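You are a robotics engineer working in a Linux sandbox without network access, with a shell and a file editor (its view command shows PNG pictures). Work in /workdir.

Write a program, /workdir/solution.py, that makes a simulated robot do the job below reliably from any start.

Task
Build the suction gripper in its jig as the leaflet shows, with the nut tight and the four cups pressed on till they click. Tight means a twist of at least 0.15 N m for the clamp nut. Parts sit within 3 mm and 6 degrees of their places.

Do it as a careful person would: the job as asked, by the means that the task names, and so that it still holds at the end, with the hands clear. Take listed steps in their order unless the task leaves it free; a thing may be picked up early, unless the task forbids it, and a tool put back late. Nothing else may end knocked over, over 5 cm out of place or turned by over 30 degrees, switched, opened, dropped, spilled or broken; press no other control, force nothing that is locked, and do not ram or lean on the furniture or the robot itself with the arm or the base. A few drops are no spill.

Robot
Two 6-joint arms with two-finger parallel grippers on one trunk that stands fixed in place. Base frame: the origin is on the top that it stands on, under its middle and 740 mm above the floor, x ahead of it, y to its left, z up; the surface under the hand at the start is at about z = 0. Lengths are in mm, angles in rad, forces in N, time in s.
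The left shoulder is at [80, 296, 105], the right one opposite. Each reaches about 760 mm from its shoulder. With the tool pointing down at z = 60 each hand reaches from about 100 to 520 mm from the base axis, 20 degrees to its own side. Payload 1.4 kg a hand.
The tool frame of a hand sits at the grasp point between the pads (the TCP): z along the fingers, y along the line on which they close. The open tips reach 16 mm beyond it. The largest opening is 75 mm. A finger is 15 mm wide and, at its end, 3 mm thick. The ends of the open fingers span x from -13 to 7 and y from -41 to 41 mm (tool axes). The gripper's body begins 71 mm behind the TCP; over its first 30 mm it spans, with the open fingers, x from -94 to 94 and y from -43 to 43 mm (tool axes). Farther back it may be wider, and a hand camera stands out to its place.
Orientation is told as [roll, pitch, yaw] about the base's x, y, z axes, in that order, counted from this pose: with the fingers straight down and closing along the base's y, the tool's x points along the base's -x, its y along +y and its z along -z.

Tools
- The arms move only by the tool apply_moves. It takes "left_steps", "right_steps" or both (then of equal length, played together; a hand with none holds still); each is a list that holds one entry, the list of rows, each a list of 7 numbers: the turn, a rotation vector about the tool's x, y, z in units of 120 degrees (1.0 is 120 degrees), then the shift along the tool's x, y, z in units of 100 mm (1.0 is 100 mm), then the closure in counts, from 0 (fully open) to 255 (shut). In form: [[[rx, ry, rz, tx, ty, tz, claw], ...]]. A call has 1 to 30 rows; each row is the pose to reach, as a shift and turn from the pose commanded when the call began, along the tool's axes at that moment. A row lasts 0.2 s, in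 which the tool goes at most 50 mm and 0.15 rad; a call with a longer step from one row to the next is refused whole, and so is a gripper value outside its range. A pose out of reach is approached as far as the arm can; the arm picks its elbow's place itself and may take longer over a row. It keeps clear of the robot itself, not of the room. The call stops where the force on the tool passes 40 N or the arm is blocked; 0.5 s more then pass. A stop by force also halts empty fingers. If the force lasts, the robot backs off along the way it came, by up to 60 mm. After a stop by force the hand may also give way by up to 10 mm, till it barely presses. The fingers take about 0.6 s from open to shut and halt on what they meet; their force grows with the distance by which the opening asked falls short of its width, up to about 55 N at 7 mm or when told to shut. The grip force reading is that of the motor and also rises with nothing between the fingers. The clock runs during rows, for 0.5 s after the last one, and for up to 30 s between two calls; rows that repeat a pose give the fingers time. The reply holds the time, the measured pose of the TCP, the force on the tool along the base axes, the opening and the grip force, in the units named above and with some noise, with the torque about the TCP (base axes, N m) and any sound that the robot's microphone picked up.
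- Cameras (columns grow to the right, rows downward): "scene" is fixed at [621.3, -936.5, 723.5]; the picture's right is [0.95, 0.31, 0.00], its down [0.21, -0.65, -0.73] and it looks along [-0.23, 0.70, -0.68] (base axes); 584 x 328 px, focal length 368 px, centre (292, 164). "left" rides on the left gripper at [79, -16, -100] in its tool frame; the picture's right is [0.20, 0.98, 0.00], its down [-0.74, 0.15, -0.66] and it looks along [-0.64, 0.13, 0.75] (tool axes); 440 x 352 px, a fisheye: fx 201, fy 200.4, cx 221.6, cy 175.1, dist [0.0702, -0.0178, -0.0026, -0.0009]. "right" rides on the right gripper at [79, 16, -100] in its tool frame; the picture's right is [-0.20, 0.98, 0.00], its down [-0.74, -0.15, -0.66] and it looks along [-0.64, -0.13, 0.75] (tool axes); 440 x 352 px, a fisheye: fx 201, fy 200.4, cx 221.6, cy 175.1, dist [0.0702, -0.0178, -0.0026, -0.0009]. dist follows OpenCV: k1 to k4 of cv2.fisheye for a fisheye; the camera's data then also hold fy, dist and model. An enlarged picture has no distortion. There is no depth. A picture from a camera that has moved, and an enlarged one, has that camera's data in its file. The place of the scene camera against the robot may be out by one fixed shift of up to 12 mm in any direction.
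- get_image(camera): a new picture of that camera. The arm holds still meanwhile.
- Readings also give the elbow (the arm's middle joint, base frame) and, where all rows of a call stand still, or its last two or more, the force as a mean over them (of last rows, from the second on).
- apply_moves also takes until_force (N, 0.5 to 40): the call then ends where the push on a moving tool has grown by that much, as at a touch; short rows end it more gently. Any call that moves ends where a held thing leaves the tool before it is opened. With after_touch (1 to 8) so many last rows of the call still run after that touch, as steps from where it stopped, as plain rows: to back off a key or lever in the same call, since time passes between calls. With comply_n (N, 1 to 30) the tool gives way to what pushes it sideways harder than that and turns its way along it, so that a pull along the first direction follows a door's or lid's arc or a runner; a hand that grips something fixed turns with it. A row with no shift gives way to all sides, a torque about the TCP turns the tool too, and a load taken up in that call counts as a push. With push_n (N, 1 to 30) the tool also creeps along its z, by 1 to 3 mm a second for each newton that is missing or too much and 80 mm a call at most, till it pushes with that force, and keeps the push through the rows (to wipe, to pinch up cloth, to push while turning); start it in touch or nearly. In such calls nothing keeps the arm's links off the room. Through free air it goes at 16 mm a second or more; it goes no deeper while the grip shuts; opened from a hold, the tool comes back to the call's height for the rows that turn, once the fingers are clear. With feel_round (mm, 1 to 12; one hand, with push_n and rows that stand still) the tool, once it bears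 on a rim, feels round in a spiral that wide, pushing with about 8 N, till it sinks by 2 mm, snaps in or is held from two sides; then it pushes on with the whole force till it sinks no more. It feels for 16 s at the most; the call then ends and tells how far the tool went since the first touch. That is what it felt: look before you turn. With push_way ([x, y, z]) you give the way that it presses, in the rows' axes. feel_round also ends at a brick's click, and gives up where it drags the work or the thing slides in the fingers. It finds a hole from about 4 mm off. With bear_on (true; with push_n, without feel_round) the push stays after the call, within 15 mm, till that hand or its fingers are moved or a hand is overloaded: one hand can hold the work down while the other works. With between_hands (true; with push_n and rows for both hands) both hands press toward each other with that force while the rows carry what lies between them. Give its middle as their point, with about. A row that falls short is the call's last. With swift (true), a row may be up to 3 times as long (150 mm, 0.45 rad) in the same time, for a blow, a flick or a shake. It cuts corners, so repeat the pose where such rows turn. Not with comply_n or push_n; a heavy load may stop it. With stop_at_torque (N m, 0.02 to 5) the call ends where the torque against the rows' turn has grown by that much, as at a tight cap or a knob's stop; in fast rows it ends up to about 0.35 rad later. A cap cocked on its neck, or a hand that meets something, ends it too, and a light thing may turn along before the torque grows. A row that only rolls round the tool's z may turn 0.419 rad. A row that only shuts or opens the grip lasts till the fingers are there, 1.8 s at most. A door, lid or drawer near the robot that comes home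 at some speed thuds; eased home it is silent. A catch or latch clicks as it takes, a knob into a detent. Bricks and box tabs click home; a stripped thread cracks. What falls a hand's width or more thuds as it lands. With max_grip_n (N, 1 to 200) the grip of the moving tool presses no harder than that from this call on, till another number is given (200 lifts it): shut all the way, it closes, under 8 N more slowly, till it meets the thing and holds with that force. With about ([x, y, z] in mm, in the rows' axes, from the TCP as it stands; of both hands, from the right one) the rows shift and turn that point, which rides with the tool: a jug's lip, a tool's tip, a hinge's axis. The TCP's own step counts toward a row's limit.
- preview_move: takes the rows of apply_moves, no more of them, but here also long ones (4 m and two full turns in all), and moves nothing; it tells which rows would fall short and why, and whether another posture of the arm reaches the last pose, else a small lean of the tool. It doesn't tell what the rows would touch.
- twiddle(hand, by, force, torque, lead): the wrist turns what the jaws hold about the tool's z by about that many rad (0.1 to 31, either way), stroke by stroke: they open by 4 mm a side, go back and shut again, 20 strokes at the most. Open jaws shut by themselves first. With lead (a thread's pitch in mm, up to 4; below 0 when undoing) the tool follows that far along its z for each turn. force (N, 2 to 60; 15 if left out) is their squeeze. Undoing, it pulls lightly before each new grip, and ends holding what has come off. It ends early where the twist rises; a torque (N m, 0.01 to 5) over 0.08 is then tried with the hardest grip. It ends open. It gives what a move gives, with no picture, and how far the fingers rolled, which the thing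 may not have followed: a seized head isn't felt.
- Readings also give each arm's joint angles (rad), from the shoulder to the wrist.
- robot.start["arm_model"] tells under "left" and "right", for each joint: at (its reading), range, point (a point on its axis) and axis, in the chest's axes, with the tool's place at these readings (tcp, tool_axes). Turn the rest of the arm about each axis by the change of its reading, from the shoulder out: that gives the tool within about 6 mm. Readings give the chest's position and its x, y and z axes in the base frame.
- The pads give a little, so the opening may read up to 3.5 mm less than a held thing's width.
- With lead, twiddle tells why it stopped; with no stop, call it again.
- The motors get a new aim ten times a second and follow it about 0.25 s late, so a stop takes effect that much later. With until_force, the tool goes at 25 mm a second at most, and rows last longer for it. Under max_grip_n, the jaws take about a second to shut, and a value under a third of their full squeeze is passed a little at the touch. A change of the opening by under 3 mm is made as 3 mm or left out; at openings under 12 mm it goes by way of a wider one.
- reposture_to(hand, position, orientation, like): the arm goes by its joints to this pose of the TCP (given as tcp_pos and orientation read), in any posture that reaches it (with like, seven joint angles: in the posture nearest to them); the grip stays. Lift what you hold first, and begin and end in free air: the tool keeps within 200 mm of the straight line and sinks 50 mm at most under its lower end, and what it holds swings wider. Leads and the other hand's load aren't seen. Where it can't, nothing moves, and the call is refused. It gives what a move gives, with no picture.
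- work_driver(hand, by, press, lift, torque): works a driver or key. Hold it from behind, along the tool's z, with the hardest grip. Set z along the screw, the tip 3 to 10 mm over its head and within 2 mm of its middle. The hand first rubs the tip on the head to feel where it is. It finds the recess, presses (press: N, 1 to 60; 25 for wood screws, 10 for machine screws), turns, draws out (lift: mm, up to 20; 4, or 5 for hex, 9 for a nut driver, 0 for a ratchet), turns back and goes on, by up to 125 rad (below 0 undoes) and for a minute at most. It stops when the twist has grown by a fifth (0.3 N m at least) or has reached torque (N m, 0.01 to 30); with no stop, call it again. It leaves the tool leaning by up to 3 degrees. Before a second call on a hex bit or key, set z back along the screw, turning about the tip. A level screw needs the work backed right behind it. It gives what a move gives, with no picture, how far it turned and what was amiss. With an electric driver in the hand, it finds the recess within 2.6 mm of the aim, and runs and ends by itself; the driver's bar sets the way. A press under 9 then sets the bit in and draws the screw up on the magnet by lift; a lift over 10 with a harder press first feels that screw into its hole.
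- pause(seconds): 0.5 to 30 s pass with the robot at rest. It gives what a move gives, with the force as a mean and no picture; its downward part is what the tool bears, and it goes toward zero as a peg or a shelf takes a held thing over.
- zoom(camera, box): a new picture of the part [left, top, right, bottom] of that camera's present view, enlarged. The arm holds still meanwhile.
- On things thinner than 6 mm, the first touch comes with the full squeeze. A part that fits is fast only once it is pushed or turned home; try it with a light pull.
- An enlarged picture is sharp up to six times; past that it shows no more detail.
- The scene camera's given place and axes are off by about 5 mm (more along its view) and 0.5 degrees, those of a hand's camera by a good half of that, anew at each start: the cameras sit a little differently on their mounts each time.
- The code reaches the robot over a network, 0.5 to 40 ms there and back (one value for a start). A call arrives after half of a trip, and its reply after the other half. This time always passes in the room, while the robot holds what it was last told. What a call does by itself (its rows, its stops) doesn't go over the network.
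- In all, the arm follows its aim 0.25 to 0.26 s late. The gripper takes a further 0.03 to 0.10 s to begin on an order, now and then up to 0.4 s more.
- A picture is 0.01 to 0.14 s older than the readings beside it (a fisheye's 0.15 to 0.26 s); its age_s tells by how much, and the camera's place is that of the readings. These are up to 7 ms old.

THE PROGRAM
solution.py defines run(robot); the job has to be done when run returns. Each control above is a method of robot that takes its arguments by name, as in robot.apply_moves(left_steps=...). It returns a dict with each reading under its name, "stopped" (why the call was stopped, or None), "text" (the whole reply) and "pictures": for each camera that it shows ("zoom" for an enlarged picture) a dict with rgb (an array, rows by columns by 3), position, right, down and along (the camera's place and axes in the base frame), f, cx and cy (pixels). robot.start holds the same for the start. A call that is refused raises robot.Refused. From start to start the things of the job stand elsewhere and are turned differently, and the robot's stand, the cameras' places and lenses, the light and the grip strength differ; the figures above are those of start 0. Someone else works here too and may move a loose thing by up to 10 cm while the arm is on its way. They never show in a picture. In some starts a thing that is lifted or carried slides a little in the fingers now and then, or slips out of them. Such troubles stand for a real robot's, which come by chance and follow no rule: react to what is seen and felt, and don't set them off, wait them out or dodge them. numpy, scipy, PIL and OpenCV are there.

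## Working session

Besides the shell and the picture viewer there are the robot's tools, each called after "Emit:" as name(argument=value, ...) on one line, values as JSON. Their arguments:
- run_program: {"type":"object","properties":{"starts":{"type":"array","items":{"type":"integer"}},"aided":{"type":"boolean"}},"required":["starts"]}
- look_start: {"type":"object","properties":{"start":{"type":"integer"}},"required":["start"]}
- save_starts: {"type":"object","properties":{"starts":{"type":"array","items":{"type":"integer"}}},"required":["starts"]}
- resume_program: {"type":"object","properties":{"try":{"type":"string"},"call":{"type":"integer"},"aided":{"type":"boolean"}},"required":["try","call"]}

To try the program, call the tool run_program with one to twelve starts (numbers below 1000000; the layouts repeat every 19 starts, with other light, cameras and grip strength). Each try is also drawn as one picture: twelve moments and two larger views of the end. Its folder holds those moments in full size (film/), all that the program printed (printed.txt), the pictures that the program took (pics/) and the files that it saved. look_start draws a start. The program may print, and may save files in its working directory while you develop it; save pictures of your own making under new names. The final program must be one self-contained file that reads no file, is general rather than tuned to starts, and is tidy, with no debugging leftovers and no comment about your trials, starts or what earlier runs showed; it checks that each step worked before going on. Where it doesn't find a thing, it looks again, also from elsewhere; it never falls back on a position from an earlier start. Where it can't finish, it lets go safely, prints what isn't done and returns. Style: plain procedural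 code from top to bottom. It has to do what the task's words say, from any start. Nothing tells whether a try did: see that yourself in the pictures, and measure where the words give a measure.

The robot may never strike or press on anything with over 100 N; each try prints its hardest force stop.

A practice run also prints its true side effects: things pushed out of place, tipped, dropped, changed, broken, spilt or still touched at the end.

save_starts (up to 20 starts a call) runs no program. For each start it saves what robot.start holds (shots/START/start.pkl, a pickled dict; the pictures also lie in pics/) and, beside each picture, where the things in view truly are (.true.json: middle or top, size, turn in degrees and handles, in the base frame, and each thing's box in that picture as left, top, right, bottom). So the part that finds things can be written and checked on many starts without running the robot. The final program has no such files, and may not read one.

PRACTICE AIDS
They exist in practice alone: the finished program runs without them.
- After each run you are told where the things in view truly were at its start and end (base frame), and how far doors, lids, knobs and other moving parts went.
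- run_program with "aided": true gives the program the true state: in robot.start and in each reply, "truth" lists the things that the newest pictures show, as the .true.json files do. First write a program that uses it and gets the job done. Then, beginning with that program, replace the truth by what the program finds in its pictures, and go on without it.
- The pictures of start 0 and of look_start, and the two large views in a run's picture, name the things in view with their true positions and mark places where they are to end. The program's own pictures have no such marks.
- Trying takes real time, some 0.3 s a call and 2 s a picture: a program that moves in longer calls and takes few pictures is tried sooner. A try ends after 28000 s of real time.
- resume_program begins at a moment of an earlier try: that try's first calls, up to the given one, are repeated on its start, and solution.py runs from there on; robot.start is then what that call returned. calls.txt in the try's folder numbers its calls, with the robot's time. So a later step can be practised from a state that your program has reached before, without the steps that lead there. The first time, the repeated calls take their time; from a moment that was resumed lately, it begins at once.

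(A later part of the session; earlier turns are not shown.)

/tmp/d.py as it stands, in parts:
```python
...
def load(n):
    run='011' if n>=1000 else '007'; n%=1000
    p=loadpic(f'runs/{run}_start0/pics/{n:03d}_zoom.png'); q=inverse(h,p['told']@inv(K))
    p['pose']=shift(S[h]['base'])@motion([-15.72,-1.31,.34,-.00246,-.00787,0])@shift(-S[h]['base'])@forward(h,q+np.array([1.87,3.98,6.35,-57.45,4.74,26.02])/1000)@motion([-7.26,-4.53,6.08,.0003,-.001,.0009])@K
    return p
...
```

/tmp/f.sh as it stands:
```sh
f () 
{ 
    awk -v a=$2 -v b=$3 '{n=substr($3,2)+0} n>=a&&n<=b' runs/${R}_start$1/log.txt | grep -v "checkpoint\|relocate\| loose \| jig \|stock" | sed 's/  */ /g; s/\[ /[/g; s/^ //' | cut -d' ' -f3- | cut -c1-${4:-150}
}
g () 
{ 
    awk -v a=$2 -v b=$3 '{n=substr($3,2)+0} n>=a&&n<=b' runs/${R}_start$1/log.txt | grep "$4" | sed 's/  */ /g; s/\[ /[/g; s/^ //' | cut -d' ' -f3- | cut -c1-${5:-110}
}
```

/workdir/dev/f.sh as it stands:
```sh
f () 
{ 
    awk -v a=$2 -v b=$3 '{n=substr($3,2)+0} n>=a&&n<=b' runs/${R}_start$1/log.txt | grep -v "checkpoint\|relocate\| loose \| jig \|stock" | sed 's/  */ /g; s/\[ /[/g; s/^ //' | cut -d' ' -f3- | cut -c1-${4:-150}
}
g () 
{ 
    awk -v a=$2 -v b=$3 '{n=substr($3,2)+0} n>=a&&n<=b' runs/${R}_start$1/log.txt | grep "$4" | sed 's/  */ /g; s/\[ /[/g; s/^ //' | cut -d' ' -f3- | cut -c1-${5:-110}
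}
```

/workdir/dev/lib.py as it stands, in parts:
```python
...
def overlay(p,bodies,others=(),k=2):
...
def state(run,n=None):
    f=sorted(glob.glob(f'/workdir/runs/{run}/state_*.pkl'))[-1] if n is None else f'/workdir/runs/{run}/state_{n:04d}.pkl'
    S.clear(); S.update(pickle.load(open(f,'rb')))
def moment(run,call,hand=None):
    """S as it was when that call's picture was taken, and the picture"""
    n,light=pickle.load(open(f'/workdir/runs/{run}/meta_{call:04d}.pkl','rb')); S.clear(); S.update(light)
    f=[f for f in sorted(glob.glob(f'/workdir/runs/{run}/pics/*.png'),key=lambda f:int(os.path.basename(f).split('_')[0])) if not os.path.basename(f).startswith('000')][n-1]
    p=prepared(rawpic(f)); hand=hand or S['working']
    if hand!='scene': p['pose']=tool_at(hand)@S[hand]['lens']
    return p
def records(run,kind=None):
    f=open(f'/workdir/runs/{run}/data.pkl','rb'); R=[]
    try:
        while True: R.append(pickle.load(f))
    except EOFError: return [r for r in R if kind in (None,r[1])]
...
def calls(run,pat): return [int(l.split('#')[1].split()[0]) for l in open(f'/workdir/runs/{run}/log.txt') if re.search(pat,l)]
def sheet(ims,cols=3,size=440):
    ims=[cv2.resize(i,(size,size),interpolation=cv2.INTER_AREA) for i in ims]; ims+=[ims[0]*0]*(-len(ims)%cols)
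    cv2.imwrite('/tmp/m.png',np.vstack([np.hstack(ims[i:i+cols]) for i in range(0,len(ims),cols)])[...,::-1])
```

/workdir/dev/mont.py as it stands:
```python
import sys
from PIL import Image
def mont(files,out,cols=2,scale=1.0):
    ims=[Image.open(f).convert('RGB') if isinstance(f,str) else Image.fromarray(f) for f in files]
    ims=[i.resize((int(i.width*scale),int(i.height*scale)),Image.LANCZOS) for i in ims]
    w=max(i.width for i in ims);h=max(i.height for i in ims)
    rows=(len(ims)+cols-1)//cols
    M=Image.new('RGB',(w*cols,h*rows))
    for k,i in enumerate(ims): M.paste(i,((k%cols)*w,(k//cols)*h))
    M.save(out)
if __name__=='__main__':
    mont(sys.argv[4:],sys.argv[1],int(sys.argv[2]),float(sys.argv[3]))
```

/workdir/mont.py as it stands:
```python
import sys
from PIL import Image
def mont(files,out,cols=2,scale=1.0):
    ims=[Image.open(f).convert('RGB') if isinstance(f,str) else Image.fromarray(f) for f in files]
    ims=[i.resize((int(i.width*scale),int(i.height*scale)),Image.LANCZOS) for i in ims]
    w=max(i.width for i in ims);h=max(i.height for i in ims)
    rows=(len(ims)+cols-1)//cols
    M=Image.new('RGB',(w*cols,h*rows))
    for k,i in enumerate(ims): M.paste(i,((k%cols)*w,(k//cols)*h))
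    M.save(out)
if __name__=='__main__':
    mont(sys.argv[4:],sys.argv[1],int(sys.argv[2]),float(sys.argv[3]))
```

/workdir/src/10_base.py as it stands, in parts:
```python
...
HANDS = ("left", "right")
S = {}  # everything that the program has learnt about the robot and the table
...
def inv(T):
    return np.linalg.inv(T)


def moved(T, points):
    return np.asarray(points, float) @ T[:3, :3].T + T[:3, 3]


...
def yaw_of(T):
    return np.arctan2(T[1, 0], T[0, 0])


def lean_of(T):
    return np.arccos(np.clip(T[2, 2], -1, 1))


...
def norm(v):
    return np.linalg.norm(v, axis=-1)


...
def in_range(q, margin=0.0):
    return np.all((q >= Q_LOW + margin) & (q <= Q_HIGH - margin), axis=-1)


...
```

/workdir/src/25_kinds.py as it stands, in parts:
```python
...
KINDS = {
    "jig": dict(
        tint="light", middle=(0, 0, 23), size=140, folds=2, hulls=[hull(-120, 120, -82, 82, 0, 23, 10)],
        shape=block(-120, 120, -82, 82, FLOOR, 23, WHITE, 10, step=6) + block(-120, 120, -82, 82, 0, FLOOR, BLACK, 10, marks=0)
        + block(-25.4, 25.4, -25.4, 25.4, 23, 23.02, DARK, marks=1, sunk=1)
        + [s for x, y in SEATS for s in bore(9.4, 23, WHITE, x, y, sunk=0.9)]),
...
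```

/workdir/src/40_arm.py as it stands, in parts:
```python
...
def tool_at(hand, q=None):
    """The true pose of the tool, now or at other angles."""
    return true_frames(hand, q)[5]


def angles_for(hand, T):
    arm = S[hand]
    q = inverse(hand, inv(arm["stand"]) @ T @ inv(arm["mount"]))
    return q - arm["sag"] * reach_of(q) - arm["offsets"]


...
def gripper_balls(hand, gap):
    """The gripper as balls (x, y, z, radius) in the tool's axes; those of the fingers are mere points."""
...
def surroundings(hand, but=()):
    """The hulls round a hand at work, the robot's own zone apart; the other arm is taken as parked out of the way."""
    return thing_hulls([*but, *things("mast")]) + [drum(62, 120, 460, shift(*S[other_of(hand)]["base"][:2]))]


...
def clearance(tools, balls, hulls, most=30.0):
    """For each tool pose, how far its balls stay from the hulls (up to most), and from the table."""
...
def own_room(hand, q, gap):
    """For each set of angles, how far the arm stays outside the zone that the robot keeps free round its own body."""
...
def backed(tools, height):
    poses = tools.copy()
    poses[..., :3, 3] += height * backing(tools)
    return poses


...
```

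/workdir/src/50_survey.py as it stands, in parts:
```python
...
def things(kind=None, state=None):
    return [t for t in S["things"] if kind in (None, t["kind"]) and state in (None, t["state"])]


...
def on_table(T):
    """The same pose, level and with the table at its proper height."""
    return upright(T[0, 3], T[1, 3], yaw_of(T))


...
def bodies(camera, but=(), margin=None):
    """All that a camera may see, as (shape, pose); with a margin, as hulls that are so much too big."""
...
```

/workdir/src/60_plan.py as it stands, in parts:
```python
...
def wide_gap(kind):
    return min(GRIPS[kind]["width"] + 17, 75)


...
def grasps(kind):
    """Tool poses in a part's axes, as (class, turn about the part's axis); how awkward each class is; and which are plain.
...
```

View /tmp/m.png

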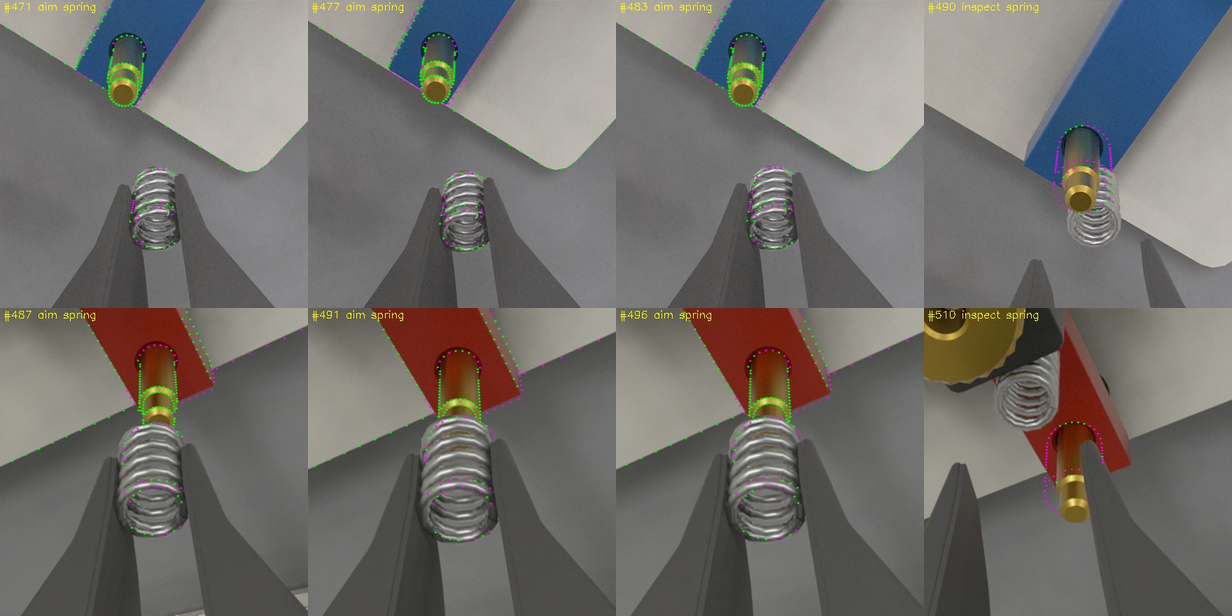

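```bash
cd /workdir && source dev/f.sh; R=040; g 203 455 470 "plan\|measure\|closed\|loose\|in hand\|miss" 120; g 208 470 497 "plan\|reloc\|measure\|closed\|loose\|in hand\|jig" 120; cat > /tmp/t7.py <<'EOF'
exec(open('/workdir/dev/lib.py').read())
for r in records('040_start203','send'):
    if 461<=r[0]<=467: print(r[0],r[3][-1],r[4])
ims=[]
for c in calls('040_start208','measure spring')+calls('040_start208','in hand')[-1:]:
    p=moment('040_start208',c); hand='right'; arm=S[hand]
    ims.append(overlay(p,[(KINDS['spring']['shape'],tool_at(hand)@arm['grip'])],bodies(hand,but=[arm['load']])) if arm['load'] else cv2.imread(glob.glob(f'/workdir/runs/040_start208/v{c:04d}_measure*')[0])[...,::-1])
sheet(ims,2,640)
EOF
python3 /tmp/t7.py
```

```text
#457 measure spring 0.71 [0.31 -0.47 1.73] z -0.16
#461 closed 14.4 [-0.09 -0.05 1.63 -2.96 2.22 2.42] [-0.11 0. 1.64 0. 2.15 2.48]
#465 loose 0.75 [-0.9 0.19 0.06 -0.96 -157.56 -0.42]
#465 in hand 0.75 [-0.9 0.19 0.06 -0.96 -157.56 -0.42] 868
#465 miss 5.79
#476 jig 0.64 180 [0.12 0.05 -0.3 -1.84 0.81 2.73] [0.07 0.1 0.22]
#476 plan spring [103.36 -123.8 ] right cost 2.3 tilt 0 to None
#478 relocate spring 0.35 0.35 [-1.03 -1.43 0.39] -0.646 218
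#479 relocate spring 0.33 0.81 [0.48 -0.15 -0.28] 0.287 1320
#479 measure spring 0.77 [0.49 0.26 1.12] z -0.18
#483 closed 14.6 [0.28 -0.16 0.49 -0.48 5.16 1.61] [0.36 -0. 0.58 -0. 5.09 -0.34]
#487 loose 0.75 [-2.22 -0.16 5.06 0.53 -8.67 0.03]
#487 in hand 0.75 [-2.22 -0.16 5.06 0.53 -8.67 0.03] 880
#487 jig 0.85 155 [-0.89 0.5 -0. -0.93 0.52 -4.55] [0.23 0.1 0.47]
#491 loose 0.79 [-1.38 -0.11 1.49 2.34 -6.06 0.14]
#491 in hand 0.71 [-0.01 0. 0.01 -0.03 -0.11 -0. ] 978
#491 jig 0.81 107 [-0.4 0.58 -0.15 -1.57 -0.04 -4.37] [0.28 0.11 0.53]
#496 loose 0.7 [-0.76 -0.11 0.94 -0.73 -5.13 0.08]
#496 in hand 0.74 [-0.01 0. 0.01 -0.05 -0.14 -0. ] 964
#496 jig 0.79 107 [-0.37 0.48 -0.09 -1.57 -0.22 -4.71] [0.28 0.11 0.54]
461 [ 1.31  0.    2.22  0.91 -0.04  0.11] [ 1.31  0.    2.22  0.91 -0.04  0.11]
462 [ 1.31 -0.05  2.11  1.08 -0.04  0.1 ] [ 1.3  -0.06  2.11  1.07 -0.04  0.1 ]
463 [ 0.06  0.49  1.17  1.4  -0.03  0.08] [ 0.06  0.49  1.17  1.39 -0.02  0.07]
464 [ 0.06  0.59  1.1   1.46 -0.03  0.07] [ 0.06  0.59  1.1   1.46 -0.03  0.08]
466 [ 0.06  0.76  0.88  1.53 -0.04  0.07] [ 0.06  0.75  0.89  1.51 -0.04  0.07]
467 [ 0.06  0.76  0.88  1.53 -0.04  0.07] [ 0.06  0.76  0.88  1.51 -0.04  0.06]
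```

View /tmp/m.png

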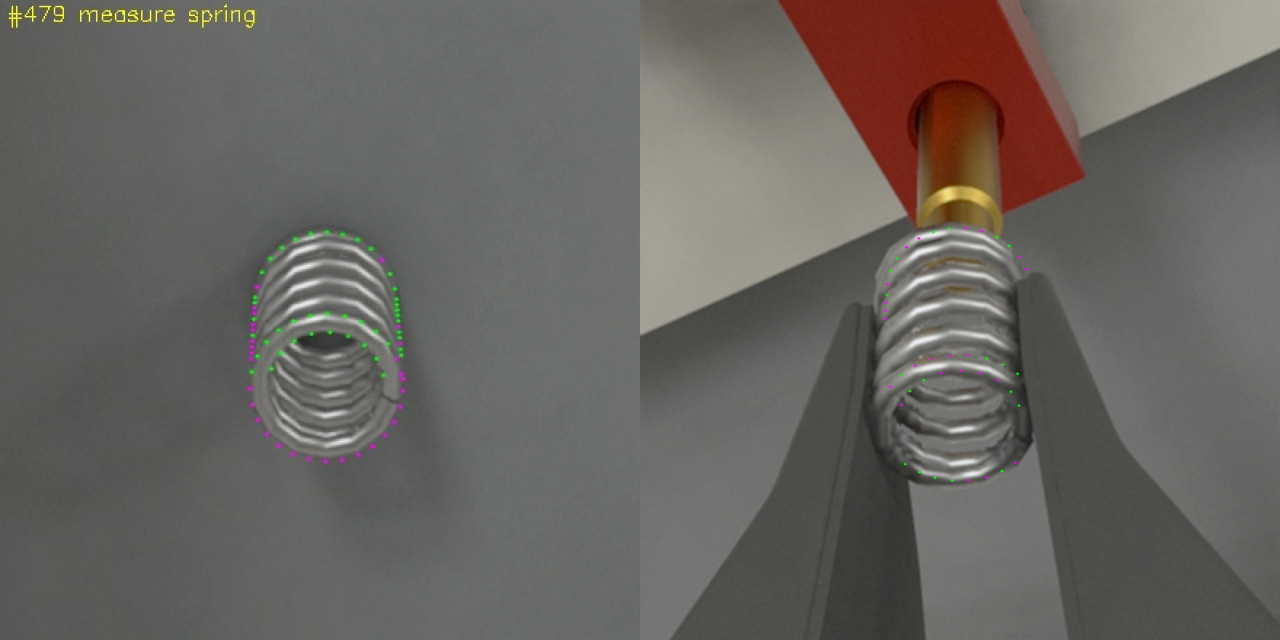

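```bash
cd /workdir && source dev/f.sh; R=040; echo 205; f 205 214 222 130 | tail -6; echo 196; f 196 648 668 130 | grep -v "settle"; f 196 790 828 130 | tail -12; echo 202; f 202 740 804 130 | grep -v "search" | tail -12
```

```text
205
#215 miss 0.7
#215 hover [1.22 1.33 16.74 21.86 -13.07 -1.51] [0.2 -1. 0.2]
#216 sunk [-0.09 0.07 7.69 -11.19 11.15 -1.62] [-3. -0.5 -1.7]
#217 down [-0.16 0. -0.21 -0.23 5.59 -1.59] [1.9 0.8 4.9]
#221 inspect stem 0.92 [-0. 0.05 -0.11 -0.45 0.27 -0.59]
#221 plan stem [138.79 358.75] left cost inf tilt 0 to None
196
#648 inspect cup 0.92 [-0.04 0.03 0.17 -0.26 -2.69 -0.84]
#648 plan cup [616.97 -280.01] right cost 3.8 tilt 35 to None
#652 measure cup 0.95 [-0.35 -0.29 0.59] z 2.33
#660 closed 0.0 [3.49 0.46 2.73 -6.26 5.02 2.94] [3.23 -0.02 3.28 -2.25 6.57 -3.18]
#660 NOT HELD 0.0
#662 plan cup [615.83 -280.98] right cost 4.7 tilt 35 to None
#665 close-up cup 0.21 [555.94 -235.37]
#665 lost cup []
#665 FORGET cup [615.83 -280.98 1.71]
#665 plan cup [676.05 -354.23] right cost 2.7 tilt 35 to None
#668 measure cup 0.85 [-0.47 0.02 0.47] z 2.92
#805 search right [202.94 -187.15 15. ] 88 1 ['cup']
#807 search right [490. -38.9 15. ] 81 1 ['cup']
#808 close-up cup 0.29 [542.78 -224.4 ]
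#810 search right [591.94 -472.91 15. ] 89 1 ['cup']
#812 search right [74.14 253.35 15. ] 117 1 ['cup']
#814 search right [150.19 87.08 15. ] 105 1 ['cup']
#817 search right [494.81 -531.63 15. ] 113 1 ['cup']
#819 search right [67.68 -149.85 15. ] 68 1 ['cup']
#821 search right [203.12 -457.58 15. ] 58 1 ['cup']
#824 search right [756.29 -247.26 15. ] 43 1 ['cup']
#826 search right [659.35 -358.47 15. ] 53 1 ['cup']
#827 close-up cup 0.22 [555.08 -237.67]
202
#792 in hand 0.46 [-0.12 -0.04 0.03 0.33 1.45 -0.52] 667
#792 miss 0.8
#793 settle [0.4] [-0.86 4.61 3.04 -0.93 4.08 3.71]
#794 in hand 0.48 [-0.13 -0.05 0.03 0.21 1.67 -0.32] 667
#794 miss 0.29
#794 hover [0. 0.04 13.65 -1.38 -16.03 1.57] [-0.4 -0.3 -0.1]
#795 sunk [-0.58 -0.71 6.92 -0.56 4.99 1.88] [-2.7 -2.2 1.1]
#796 wiggled [-3.26 -0.03 2.63 -1.88 25.79 2.66] [0.6 -0.7 1.1]
#797 down [-0.07 0.05 1.7 -0.75 -5.42 3.71] [2.3 0.8 4. ]
#799 HEARD heard: snap
#803 inspect cup 0.64 [0.2 0.04 0.17 1.96 -1.12 -1.29]
#803 plan cup [743.88 -289.38] left cost inf tilt 0 to [348.43 78.53]
```

```bash
cd /workdir && source dev/f.sh; R=040; g 196 648 662 "settle\|reloc" 130; g 202 60 75 "errors" 200; g 202 125 135 "errors" 200; grep -h "errors" runs/040_start196/log.txt runs/040_start205/log.txt | sed 's/  */ /g' | cut -c1-200;  cat > /tmp/t7.py <<'EOF'
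exec(open('/workdir/dev/lib.py').read())
for r in records('040_start196','send'):
    if 649<=r[0]<=661: print(r[0],r[3][-1],(r[4]-r[3][-1])*1000,r[5],r[6])
EOF
python3 /tmp/t7.py; python3 dev/mont.py /tmp/m.png 4 0.7 runs/040_start196/v0652_measure_cup.jpg $(ls runs/040_start196/v066[45]*) $(ls runs/040_start196/pics/*.png | sort -t/ -k4 -n | tail -1)
```

```text
#651 relocate cup 0.93 0.98 [-0.27 0.03 1.01] -0.0 176
#651 relocate cup 0.94 0.99 [0.6 2.38 1.36] -0.0 176
#652 relocate cup 0.94 0.93 [-0.36 -0.55 0.21] -0.0 640
#656 settle [1.9, 0.9] [1.89 3.17 0.07 -5.58 4.07 1.16]
#67 right errors [0.04 -12.19 -10.35 19.46 -67.31 -8.38] [-0.15 -0.01 -0.02 -4.68 -9.39 3.59 -0.01 1.33 2.07 1.24 3.68 2.83 1.85] rms 0.9209026162687322 10
 123 64 #48 left errors [ 0.22 13.65 -2.59 -17.73 20.91 0.48] [ -0.53 7.78 -10.78 -2.78 7.57 -18.42 0.13 -1.33 4.69 -4.6 -6.17 -1.26 -0.74] rms 0.8425783198270845 7
 170 109 #74 right errors [-10.87 -2.5 3.94 35.35 2.51 31.1 ] [ -0.32 16.4 -8.44 -4.54 -2.6 -10.71 -1.22 -0.47 3.82 -6.71 3.1 0.46 1.61] rms 0.94331083761192 10
 145 82 #47 right errors [ 1.76 19.75 -13.67 27.71 -3.72 -24. ] [ -0.63 7.94 -7.8 -9.27 -6.97 -20.66 0.06 -0.97 6.07 -6.28 -5.06 1.38 0.59] rms 1.2717390061409974 7
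 296 126 #73 left errors [ 6.68 -9.54 -9.43 113.29 29.71 9.13] [ -0.31 26.92 -10.76 -10.21 17.9 6.76 0.84 -2.17 9.2 -9.73 -1.97 -0.27 0.65] rms 0.8603963285540244 10
649 [-0.02  0.86  0.72  1.08 -0.44 -0.75] [ -9.33   8.27 -27.35  16.14   8.96   1.66] [ 8.  -1.   3.5] 57.4
653 [-0.02  0.85  0.73  1.08 -0.44 -0.75] [-3.85 16.51 -4.45 16.1   2.7   0.56] [ 2.2 -1.4 -1.2] 57.4
654 [-0.02  0.82  1.06  0.78 -0.44 -0.75] [-3.88 13.17  0.94 15.94  3.23  0.99] [-3.  -0.4 -1.1] 57.4
655 [-0.02  0.82  1.09  0.74 -0.44 -0.75] [-3.08  1.44  2.37  7.01 -5.73 -3.08] [-7.6  0.1 -1.4] 57.4
656 [-0.02  0.82  1.09  0.74 -0.43 -0.75] [-1.22 -5.53 -1.67  5.81 -3.23 -0.21] [-4.   0.1 -0.6] 57.4
657 [-0.02  0.81  1.09  0.74 -0.44 -0.75] [-1.58 -0.76  0.3  -0.56 -1.6   0.11] [ 4.3 -0.2  1.1] 36.2
658 [-0.02  0.81  1.09  0.74 -0.44 -0.75] [-0.58 -0.13  0.52 -0.01 -0.22 -0.55] [-0.8  0.2 -1. ] 12.2
659 [-0.02  0.81  1.09  0.74 -0.44 -0.75] [ 0.13  0.06 -0.06 -0.63  0.83  1.79] [-0.8 -0.1 -0.7] 0.0
660 [-0.02  0.81  1.09  0.74 -0.44 -0.75] [0. 0. 0. 0. 0. 0.] [-0.4 -0.6  0.2] 0.0
661 [-0.02  0.81  1.09  0.74 -0.44 -0.75] [0. 0. 0. 0. 0. 0.] [ 0.3 -0.2 -0.1] 57.4
```

View /tmp/m.png

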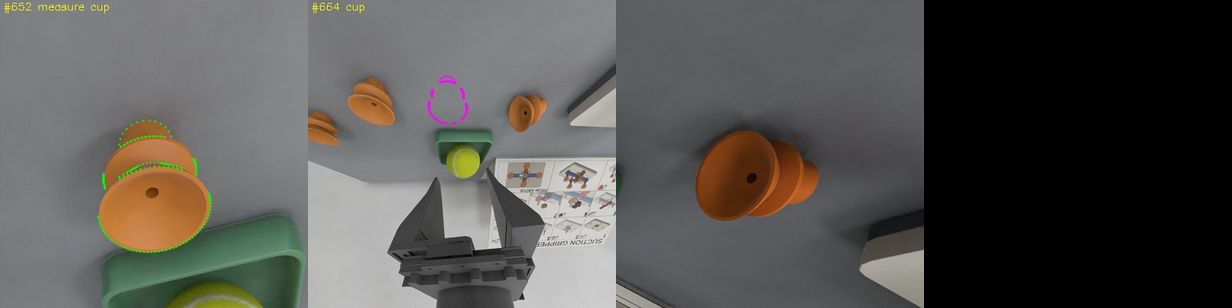

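```bash
cd /workdir && cat > /tmp/t8.py <<'EOF'
exec(open('/workdir/dev/lib.py').read())
def why(th,hand):
    kind=th['kind']; tools,awk,plain=grasps(kind); flat=(on_table(th['pose'])@tools).reshape(-1,4,4); q=angles_for(hand,flat)
    ok=in_range(q,0.02)&in_range(q); gap=wide_gap(kind); balls=gripper_balls(hand,gap)
    print(kind,hand,'in range',ok.sum(),'stand',S[hand]['errors'][7:10],'r nominal',norm(moved(inv(S[hand]['stand']),th['pose'][:3,3])[:2]-S[hand]['base'][:2]))
    if not ok.any(): return
    out=[]
    for i in np.flatnonzero(ok):
        P=np.array([backed(flat[i],h) for h in (0,25,55)]); a=angles_for(hand,P); a=np.where(np.isnan(a),q[i],a)
        rooms={t['kind']:clearance(P,balls,[(t['pose']@T,h,r) for T,h,r in KINDS[t['kind']]['hulls']])[0].min() for t in S['things'] if t is not th and t['kind']!='mast'}
        rooms['turret']=clearance(P,balls,surroundings(hand)[-1:])[0].min(); rooms['own']=own_room(hand,a,gap).min()+1.5; rooms['table']=clearance(P,balls,[])[1].min()+.3
        k=min(rooms,key=rooms.get); out.append((round(rooms[k],1),k,round(np.degrees(np.pi-lean_of(flat[i]))),round(flat[i][2,3]),q[i]))
    for o in sorted(out,key=lambda o:-o[0])[:5]: print('  ',*o)
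for run,kind in (('040_start205','stem'),('040_start202','cup')):
    state(run)
    for th in things(kind,'loose'):
        print(run,th['pose'][:3,3],[(t['kind'],t['pose'][:2,3].round(),round(np.degrees(yaw_of(t['pose'])))) for t in things(state='fixed')])
        for hand in HANDS: why(th,hand)
EOF
python3 /tmp/t8.py
```

```text
040_start205 [138.79 358.75   0.  ] [('mast', array([17., -9.]), 0), ('jig', array([267., 240.]), 90), ('leaflet', array([624., 190.]), -92), ('wall', array([734., 190.]), -90), ('tray', array([530., -93.]), 0)]
stem left in range 180 stand [ 26.72 -10.46 -10.81] r nominal 85.59513345249363
   -0.2 own 24 62 [ 0.27 -0.26  2.44  1.22 -0.22  0.49]
   -0.9 own 0 49 [ 0.64 -0.61  2.54  1.12 -0.01  0.64]
   -1.0 own 12 49 [ 0.86 -0.77  2.57  1.21  0.19  1.38]
   -1.4 own 12 62 [ 0.38 -0.46  2.47  1.2  -0.14  0.64]
   -2.8 own 12 49 [ 0.38 -0.45  2.52  1.14 -0.14  0.63]
stem right in range 16 stand [ 7.94 -7.8  -9.27] r nominal 670.7514668410861
   -17.6 turret 53 49 [ 1.39  1.14  0.55  0.54 -0.36 -0.24]
   -17.7 turret 58 48 [ 1.38  1.01  0.86  0.27 -0.39 -0.21]
   -17.7 turret 58 61 [ 1.38  1.    0.82  0.31 -0.39 -0.21]
   -30.0 turret 53 49 [ 1.44  1.04  0.76  0.39 -0.12 -0.04]
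   -30.0 turret 53 62 [ 1.44  1.04  0.7   0.45 -0.12 -0.04]
040_start202 [ 743.88 -289.38   -0.38] [('mast', array([-4.,  2.]), 0), ('jig', array([ 359., -122.]), 136), ('leaflet', array([623., 107.]), -43), ('wall', array([702., 184.]), -46), ('tray', array([ 732., -213.]), 0)]
cup left in range 0 stand [-8.01  4.28  0.08] r nominal 910.9199379452077
cup right in range 17 stand [ 0.02  0.13 -5.78] r nominal 684.0510441192198
   -10.6 tray 53 35 [0.02 1.12 0.71 0.37 0.08 0.02]
   -10.6 tray 53 35 [-0.03  1.16  0.62  0.44 -0.17 -0.17]
   -10.7 tray 58 34 [0.02 1.02 0.96 0.13 0.08 0.02]
   -10.7 tray 58 34 [-0.04  1.05  0.9   0.19 -0.19 -0.15]
   -10.7 tray 58 34 [-0.09  1.19  0.61  0.41 -0.45 -0.34]
```

```bash
cd /workdir && python3 - <<'EOF'
import json,glob,numpy as np
seen=set()
for s in range(100,119):
    T={}
    for f in glob.glob(f'/workdir/shots/{s}/pics/*.true.json'):
        d=json.load(open(f)); d=d if isinstance(d,list) else d.get('things',[])
        for t in d: T[(t['name'],tuple(np.round(t.get('middle_mm') or t.get('middle') or t.get('top') or [0]))) ]=t
    for (n,p),t in T.items():
        if not any(k in n for k in ('stem','spring','cup','arm','hub','ejector','nut','jig')):
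            if n not in seen: print({k:v for k,v in t.items() if k!='box'}); seen.add(n)
            if 'tray' in n or 'dish' in n: print(s%19,n,p,[v for k,v in t.items() if 'size' in k or 'turn' in k])
print(seen)
EOF
ls runs/040_start202/v0*cup*
```

```text
{'name': 'leaflet', 'centre': [651.0, 46.0, 133.0], 'size': [420.0, 193.0, 265.0], 'yaw': -46.0, 'tilt': 0, 'foot_top_z': [0.0, 265.0]}
{'leaflet'}
runs/040_start202/v0472_cup.jpg
runs/040_start202/v0728_cup.jpg
runs/040_start202/v0728_measure_cup.jpg
runs/040_start202/v0739_aim_cup.jpg
runs/040_start202/v0743_aim_cup.jpg
runs/040_start202/v0745_aim_cup.jpg
runs/040_start202/v0752_inspect_cup.jpg
runs/040_start202/v0756_cup.jpg
runs/040_start202/v0756_measure_cup.jpg
runs/040_start202/v0766_aim_cup.jpg
runs/040_start202/v0769_aim_cup.jpg
runs/040_start202/v0777_inspect_cup.jpg
runs/040_start202/v0780_cup.jpg
runs/040_start202/v0780_measure_cup.jpg
runs/040_start202/v0790_aim_cup.jpg
runs/040_start202/v0792_aim_cup.jpg
runs/040_start202/v0794_aim_cup.jpg
runs/040_start202/v0803_inspect_cup.jpg
```

```bash
cd /workdir && ls && wc -l src/* && cat src/10_base.py src/20_shapes.py src/25_kinds.py
```

```text
build.py
dev
mont.py
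pics
runs
shots
solution.py
src
start0
   134 src/10_base.py
    72 src/20_shapes.py
    91 src/25_kinds.py
   204 src/30_vision.py
   141 src/35_find.py
   372 src/40_arm.py
   433 src/50_survey.py
   133 src/60_plan.py
   319 src/70_handle.py
    65 src/75_fasten.py
   104 src/80_job.py
  2068 total
import contextlib
import itertools
import re

import cv2
import numpy as np
from scipy import ndimage
from scipy.optimize import least_squares
from scipy.spatial.transform import Rotation

HANDS = ("left", "right")
S = {}  # everything that the program has learnt about the robot and the table


# ---------------------------------------------------------------- geometry

def shift(x, y=0.0, z=0.0):
    T = np.eye(4)
    T[:3, 3] = x if np.ndim(x) else (x, y, z)
    return T


def turn(axis, angle):
    """Rotation about axis 0, 1 or 2; angle may be an array."""
    angle = np.asarray(angle, float)
    T = np.zeros(angle.shape + (4, 4))
    i, j = (axis + 1) % 3, (axis + 2) % 3
    T[..., axis, axis] = T[..., 3, 3] = 1
    T[..., i, i] = T[..., j, j] = np.cos(angle)
    T[..., j, i] = np.sin(angle)
    T[..., i, j] = -np.sin(angle)
    return T


def motion(v):
    """Pose from a shift (mm) and a rotation vector (rad)."""
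    T = shift(v[:3])
    T[:3, :3] = cv2.Rodrigues(np.array(v[3:], float))[0]
    return T


def vector(T):
    return np.r_[T[:3, 3], Rotation.from_matrix(T[:3, :3]).as_rotvec()]


def inv(T):
    return np.linalg.inv(T)


def moved(T, points):
    return np.asarray(points, float) @ T[:3, :3].T + T[:3, 3]


def upright(x, y, yaw=0.0, z=0.0):
    return shift(x, y, z) @ turn(2, yaw)


def yaw_of(T):
    return np.arctan2(T[1, 0], T[0, 0])


def lean_of(T):
    return np.arccos(np.clip(T[2, 2], -1, 1))


def wrap(angle, period=2 * np.pi):
    return (angle + period / 2) % period - period / 2


def norm(v):
    return np.linalg.norm(v, axis=-1)


def unit(v):
    return v / (norm(v)[..., None] + 1e-12)


def between(A, B, part):
    """The pose that lies this part of the straight way from A to B."""
    return A @ motion(part * vector(inv(A) @ B))


# -------------------------------------------------------------- kinematics

DOWN = np.diag([-1.0, 1.0, -1.0, 1.0])
AXES = (2, 1, 1, 1, 0, 2)
LINKS = ((20, 0, 0), (0, 0, 264), (-60, 0, 245), (0, 0, 74), (0, 0, 0), (44, 0, 166.2))
Q_LOW = np.array([-2.5, -1.5, 0.45, -1.50, -1.45, -1.99])
Q_HIGH = np.array([2.5, 2.0, 2.95, 1.50, 1.45, 1.99])


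def link_frames(hand, q):
    """The frame at the far end of each link; the last one is the tool's."""
    q = np.asarray(q, float)
    T, frames = shift(S[hand]["base"]), []
    for j in range(6):
        T = T @ turn(AXES[j], q[..., j]) @ shift(*LINKS[j])
        frames.append(T)
    return frames


def forward(hand, q):
    return link_frames(hand, q)[-1]


def inverse(hand, T):
    """Joint angles for a tool pose, or for many; NaN where it is too far."""
    R = T[..., :3, :3]
    wrist = T[..., :3, 3] - R @ np.array(LINKS[5]) - S[hand]["base"]
    swing = np.arctan2(wrist[..., 1], wrist[..., 0])
    M = turn(2, -swing)[..., :3, :3] @ R
    pitch = np.arctan2(M[..., 0, 2], M[..., 2, 2]) % (2 * np.pi)
    r = np.hypot(wrist[..., 0], wrist[..., 1]) - LINKS[0][0] - LINKS[3][2] * np.sin(pitch)
    z = wrist[..., 2] - LINKS[3][2] * np.cos(pitch)
    upper, fore = LINKS[1][2], np.hypot(LINKS[2][0], LINKS[2][2])
    with np.errstate(invalid="ignore"):
        bend = np.arccos((r * r + z * z - upper ** 2 - fore ** 2) / (2 * upper * fore))
    shoulder = np.arctan2(r, z) - np.arctan2(fore * np.sin(bend), upper + fore * np.cos(bend))
    elbow = bend + np.arctan2(-LINKS[2][0], LINKS[2][2])
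    return np.stack([swing, shoulder, elbow, pitch - shoulder - elbow,
                     -np.arcsin(np.clip(M[..., 1, 2], -1, 1)),
                     np.arctan2(M[..., 1, 0], M[..., 1, 1])], -1)


def in_range(q, margin=0.0):
    return np.all((q >= Q_LOW + margin) & (q <= Q_HIGH - margin), axis=-1)


def jacobian(hand, q):
    """Shift (mm) and turn (rad) of the TCP in base axes for each rad of a joint."""
    frames = [shift(S[hand]["base"])] + link_frames(hand, q)
    axes = np.array([frames[j + 1][:3, AXES[j]] for j in range(6)])
    levers = np.array([frames[6][:3, 3] - frames[j][:3, 3] for j in range(6)])
    return np.vstack([np.cross(axes, levers).T, axes.T])


# ------------------------------------------------------------------ shapes
# A shape is a list of convex solids, each with the colour it has in soft light.

WHITE, TABLE, BLACK, STEEL = (165, 165, 158), (78, 80, 82), (30, 30, 31), (135, 136, 137)
BRASS, ORANGE, BLUE, RED = (115, 85, 20), (150, 72, 22), (15, 55, 115), (112, 16, 12)
FINGER, DARK, GREEN = (45, 45, 45), (60, 60, 60), (20, 75, 40)


def solid(low, high, colour, frame=np.eye(4), step=2.5, marks=3, sunk=0.0):
    """The solid between two anticlockwise rings of corners, with points along its edges.

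    marks says which edges count: none (0), those of the lower ring (1), or all (3).
    sunk says how much lower they truly lie, as at the foot of a chamfer.
    """
    low, high = moved(frame, low), moved(frame, high)
    n = len(low)
    nxt = np.roll(np.arange(n), -1)
    sides = unit(np.cross(high[nxt] - low, high - low[nxt]))
    caps = [unit(np.cross(ring - ring.mean(0), ring[nxt] - ring.mean(0)).sum(0)) for ring in (low, high)]
    normals = np.vstack([sides, -caps[0], caps[1]])
    corners = np.vstack([low, high])
    edges = []
    for i in range(n):
        for a, b, face in ((low[i], low[nxt[i]], n), (high[i], high[nxt[i]], n + 1), (low[i], high[i], (i - 1) % n))[:marks]:
            count = max(1, round(norm(b - a) / step))
            edges += [np.r_[a + (b - a) * (k + 0.5) / count, unit(b - a), normals[i], normals[face], sunk]
                      for k in range(count)]
    middle = (corners.min(0) + corners.max(0)) / 2
    return dict(normals=normals, offsets=(corners @ normals.T).max(0), corners=corners, middle=middle,
                radius=norm(corners - middle).max(), colour=np.array(colour, float),
                edges=np.array(edges).reshape(-1, 13))


def placed(shape, T):
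    """A shape moved into other axes."""
    R = T[:3, :3].T
    return [dict(part, normals=part["normals"] @ R, offsets=part["offsets"] + part["normals"] @ R @ T[:3, 3],
                 corners=moved(T, part["corners"]), middle=moved(T, part["middle"]),
                 edges=np.c_[moved(T, part["edges"][:, :3]), (part["edges"][:, 3:12].reshape(-1, 3) @ R).reshape(-1, 9),
                             part["edges"][:, 12]])
            for part in shape]


def ring(radius, z, x=0.0, y=0.0, n=28):
    a = (np.arange(n) + 0.5) * 2 * np.pi / n
    return np.c_[x + radius * np.cos(a), y + radius * np.sin(a), np.full(n, float(z))]


def oblong(x0, x1, y0, y1, z, rounding=0.0):
    points = []
    for k, (x, y) in enumerate(((x1, y1), (x0, y1), (x0, y0), (x1, y0))):
        centre = np.array([x, y]) - rounding * np.sign([x - (x0 + x1) / 2, y - (y0 + y1) / 2])
        for a in (k + np.linspace(0, 1, 4 if rounding else 1)) * np.pi / 2:
            points.append([*(centre + rounding * np.array([np.cos(a), np.sin(a)])), z])
    return np.array(points)


def block(x0, x1, y0, y1, z0, z1, colour, rounding=0.0, **more):
    return [solid(oblong(x0, x1, y0, y1, z0, rounding), oblong(x0, x1, y0, y1, z1, rounding), colour, **more)]


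def turned(profile, colour, x=0.0, y=0.0, n=28, **more):
    """A round body from its (radius, height) profile."""
    return [solid(ring(r0, z0, x, y, n), ring(r1, z1, x, y, n), colour, **more)
            for (r0, z0), (r1, z1) in zip(profile, profile[1:]) if z1 > z0]


def bore(radius, z, colour, x=0.0, y=0.0, shade=0.4, sunk=0.0):
    """The mouth of a hole, as a dark disc."""
    return turned([(radius, z), (radius, z + 0.02)], shade * np.array(colour), x, y, n=20, marks=1, step=1.5, sunk=sunk)


def across(profile, colour, z, n=20):
    """A round body that lies along x at height z."""
    return turned(profile, colour, n=n, frame=shift(0, 0, z) @ turn(1, np.pi / 2))


def hull(x0, x1, y0, y1, z0, z1, rounding=0.0, frame=np.eye(4)):
    """A box with rounded upright edges, for keeping clear of: its pose, half sizes and rounding."""
    low, high = np.array([x0, y0, z0], float), np.array([x1, y1, z1], float)
    return frame @ shift((low + high) / 2), (high - low) / 2, rounding


def drum(radius, z0, z1, frame=np.eye(4)):
    return hull(-radius, radius, -radius, radius, z0, z1, radius, frame)


def filled(hulls, margin=0.0):
    """Hulls as a shape that can hide other things."""
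    return [s for T, (x, y, z), rounding in hulls
            for s in block(-x - margin, x + margin, -y - margin, y + margin, -z - margin, z + margin, FINGER,
                           0.9 * rounding, frame=T, marks=0)]


def fingers(gap):
    """Both fingers in the tool's axes, from their back edge, front edge, recess and thickness at each depth."""
    shape = []
    for side in (1, -1):
        cuts = [oblong(back, front, *sorted((side * (gap / 2 + recess), side * (gap / 2 + thick))), z)
                for z, back, front, recess, thick in FINGER_CUTS]
        shape += [solid(low, high, FINGER, step=1.5, marks=3 * (k < 3)) for k, (high, low) in enumerate(zip(cuts, cuts[1:]))]
    return shape + block(-94, 10, -70, 70, -101, -64, FINGER, marks=0)


FINGER_CUTS = ((16, 1, 5.5, 0, 1.5), (13.5, -7, 7, 0, 2), (-12, -28, 7, 0, 6.5), (-42, -45, 7, 1.8, 19), (-64, -58, 7, 2, 30))
SEATS = ((95, 0), (-95, 0), (0, 60), (0, -60))
FLOOR = 10.5  # height of the bottom of the jig's holes
SHEET = shift(0, -96, 0) @ turn(0, 1.082)  # the leaflet's face on its stand
COIL = np.array([[7 * np.cos(2 * np.pi * t), 7 * np.sin(2 * np.pi * t), 1 + 5.5 * np.clip(t, 0, 4)] for t in np.arange(-0.5, 5, 0.05)])
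MAST = shift(0, 0, 85) @ turn(1, -0.3)

# tint: the map in which a kind stands out; middle: a point well inside it; size: its radius seen from above;
# folds: how often it fits onto itself in one turn (0 for a round thing); rough: how blurred its outline is (mm).
KINDS = {
    "jig": dict(
        tint="light", middle=(0, 0, 23), size=140, folds=2, hulls=[hull(-120, 120, -82, 82, 0, 23, 10)],
        shape=block(-120, 120, -82, 82, FLOOR, 23, WHITE, 10, step=6) + block(-120, 120, -82, 82, 0, FLOOR, BLACK, 10, marks=0)
        + block(-25.4, 25.4, -25.4, 25.4, 23, 23.02, DARK, marks=1, sunk=1)
        + [s for x, y in SEATS for s in bore(9.4, 23, WHITE, x, y, sunk=0.9)]),
    "leaflet": dict(
        tint="busy", middle=(0, -26, 131), size=220, folds=1, hulls=[hull(-210, 210, 0, 300, -120, 0, frame=SHEET)],
        shape=block(-210, 210, 0, 297, -1, 0, WHITE, frame=SHEET, step=8)),
    "wall": dict(hulls=[hull(-2000, 2000, 0, 900, -800, 1500)], shape=[]),
    "tray": dict(
        tint="green", middle=(0, 0, 20), size=65, folds=0, hulls=[drum(72, 0, 32), drum(36, 0, 72)],
        shape=turned([(55, 0), (55, 28)], GREEN)),
    "mast": dict(
        tint="light", middle=(0, 0, 30), size=55, folds=0,
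        hulls=[drum(60, 0, 42), drum(45, 0, 110), drum(30, 0, 900, MAST)], shape=turned([(55, 0), (55, 38)], STEEL)),
    "hub": dict(
        tint="light", middle=(0, 0, 22), size=35, folds=4, hulls=[hull(-25, 25, -25, 25, 0, 22), drum(7, 0, 69)],
        shape=block(-24.9, 24.9, -24.9, 24.9, 0.4, 21.7, STEEL)
        + turned([(7, 21.7), (7, 57.5), (4.6, 58.4), (4, 58.4), (4, 67.7), (3, 69)], STEEL, step=1.5)),
    "stem": dict(
        tint="brass", middle=(0, 0, 16), size=9, folds=0, hulls=[drum(9, 0, 22), drum(5, 0, 71)],
        shape=turned([(8.2, 0), (9, 0.8), (9, 21.9), (5, 21.9), (5, 61.4), (4, 62.4), (4, 69.9), (2.9, 71)], BRASS, step=1.5)),
    "long arm": dict(
        tint="blue", middle=(0, 0, 12), size=110, folds=2, hulls=[hull(-110, 110, -12, 12, 0, 16)],
        shape=block(-110, -12.5, -12, 12, 0, 16, BLUE) + block(12.5, 110, -12, 12, 0, 16, BLUE)
        + block(-12.5, 12.5, -12, 12, 0, 8, BLUE) + bore(7.9, 8, BLUE) + bore(5.7, 16, BLUE, 95) + bore(5.7, 16, BLUE, -95)),
    "short arm": dict(
        tint="red", middle=(0, 0, 12), size=76, folds=2, hulls=[hull(-12, 12, -75, 75, 0, 16), hull(-3, 3, -20, 20, 0, 22)],
        shape=block(-12, 12, -75, -12.5, 0, 16, RED) + block(-12, 12, 12.5, 75, 0, 16, RED)
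        + block(-12, 12, -12.5, 12.5, 8, 16, RED) + bore(7.9, 16, RED) + bore(5.7, 16, RED, 0, 60) + bore(5.7, 16, RED, 0, -60)
        + [s for y in (17, -17) for s in turned([(2.5, 16), (2.5, 22)], STEEL, 0, y, n=10, marks=0)]),
    "ejector": dict(
        tint="dark", middle=(0, 0, 14), size=30, folds=1, hulls=[hull(-15, 15, -24, 24, 0, 22), hull(-29, 38, -8, 8, 3, 19)],
        shape=block(-14.9, 14.9, -24, 24, 0, 22, BLACK, 3) + across([(5, 15), (5, 17)], STEEL, 11)
        + across([(7, 17), (8, 18), (8, 36.9), (7, 37.9)], WHITE, 11)
        + across([(5.5, -26), (5.5, -15)], BRASS, 11) + across([(5.5, -29), (5.5, -26)], BLUE, 11)
        + bore(7.5, 22, BLACK) + bore(3, 22, BLACK, 0, 17) + bore(3, 22, BLACK, 0, -17)),
    "nut": dict(
        tint="brass", middle=(0, 0, 12), size=15, folds=0, rough=1.3, hulls=[drum(15, 0, 18)],
        shape=turned([(8.3, 0), (8.3, 5), (15.05, 5), (15.05, 17), (14.1, 18)], BRASS, step=1.5) + bore(4.3, 18, BRASS, sunk=0.7)),
    "spring": dict(
        tint="busy", middle=(0, 0, 12), size=8, folds=0, rough=1.0, hulls=[drum(8, 0, 24)],
        shape=turned([(7.8, 0.5), (7.8, 23.3)], STEEL, step=1.5) + bore(6, 23.3, STEEL, shade=0.6)),
    "cup": dict(
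        tint="orange", middle=(0, 0, 22), size=20, folds=0, hulls=[drum(20, 10, 31), drum(10, 0, 31)],
        shape=turned([(10, 0), (10, 10), (17, 14.6), (17, 15.2), (11.3, 20), (20, 30), (20, 30.8)], ORANGE, step=1.5)),
}
```

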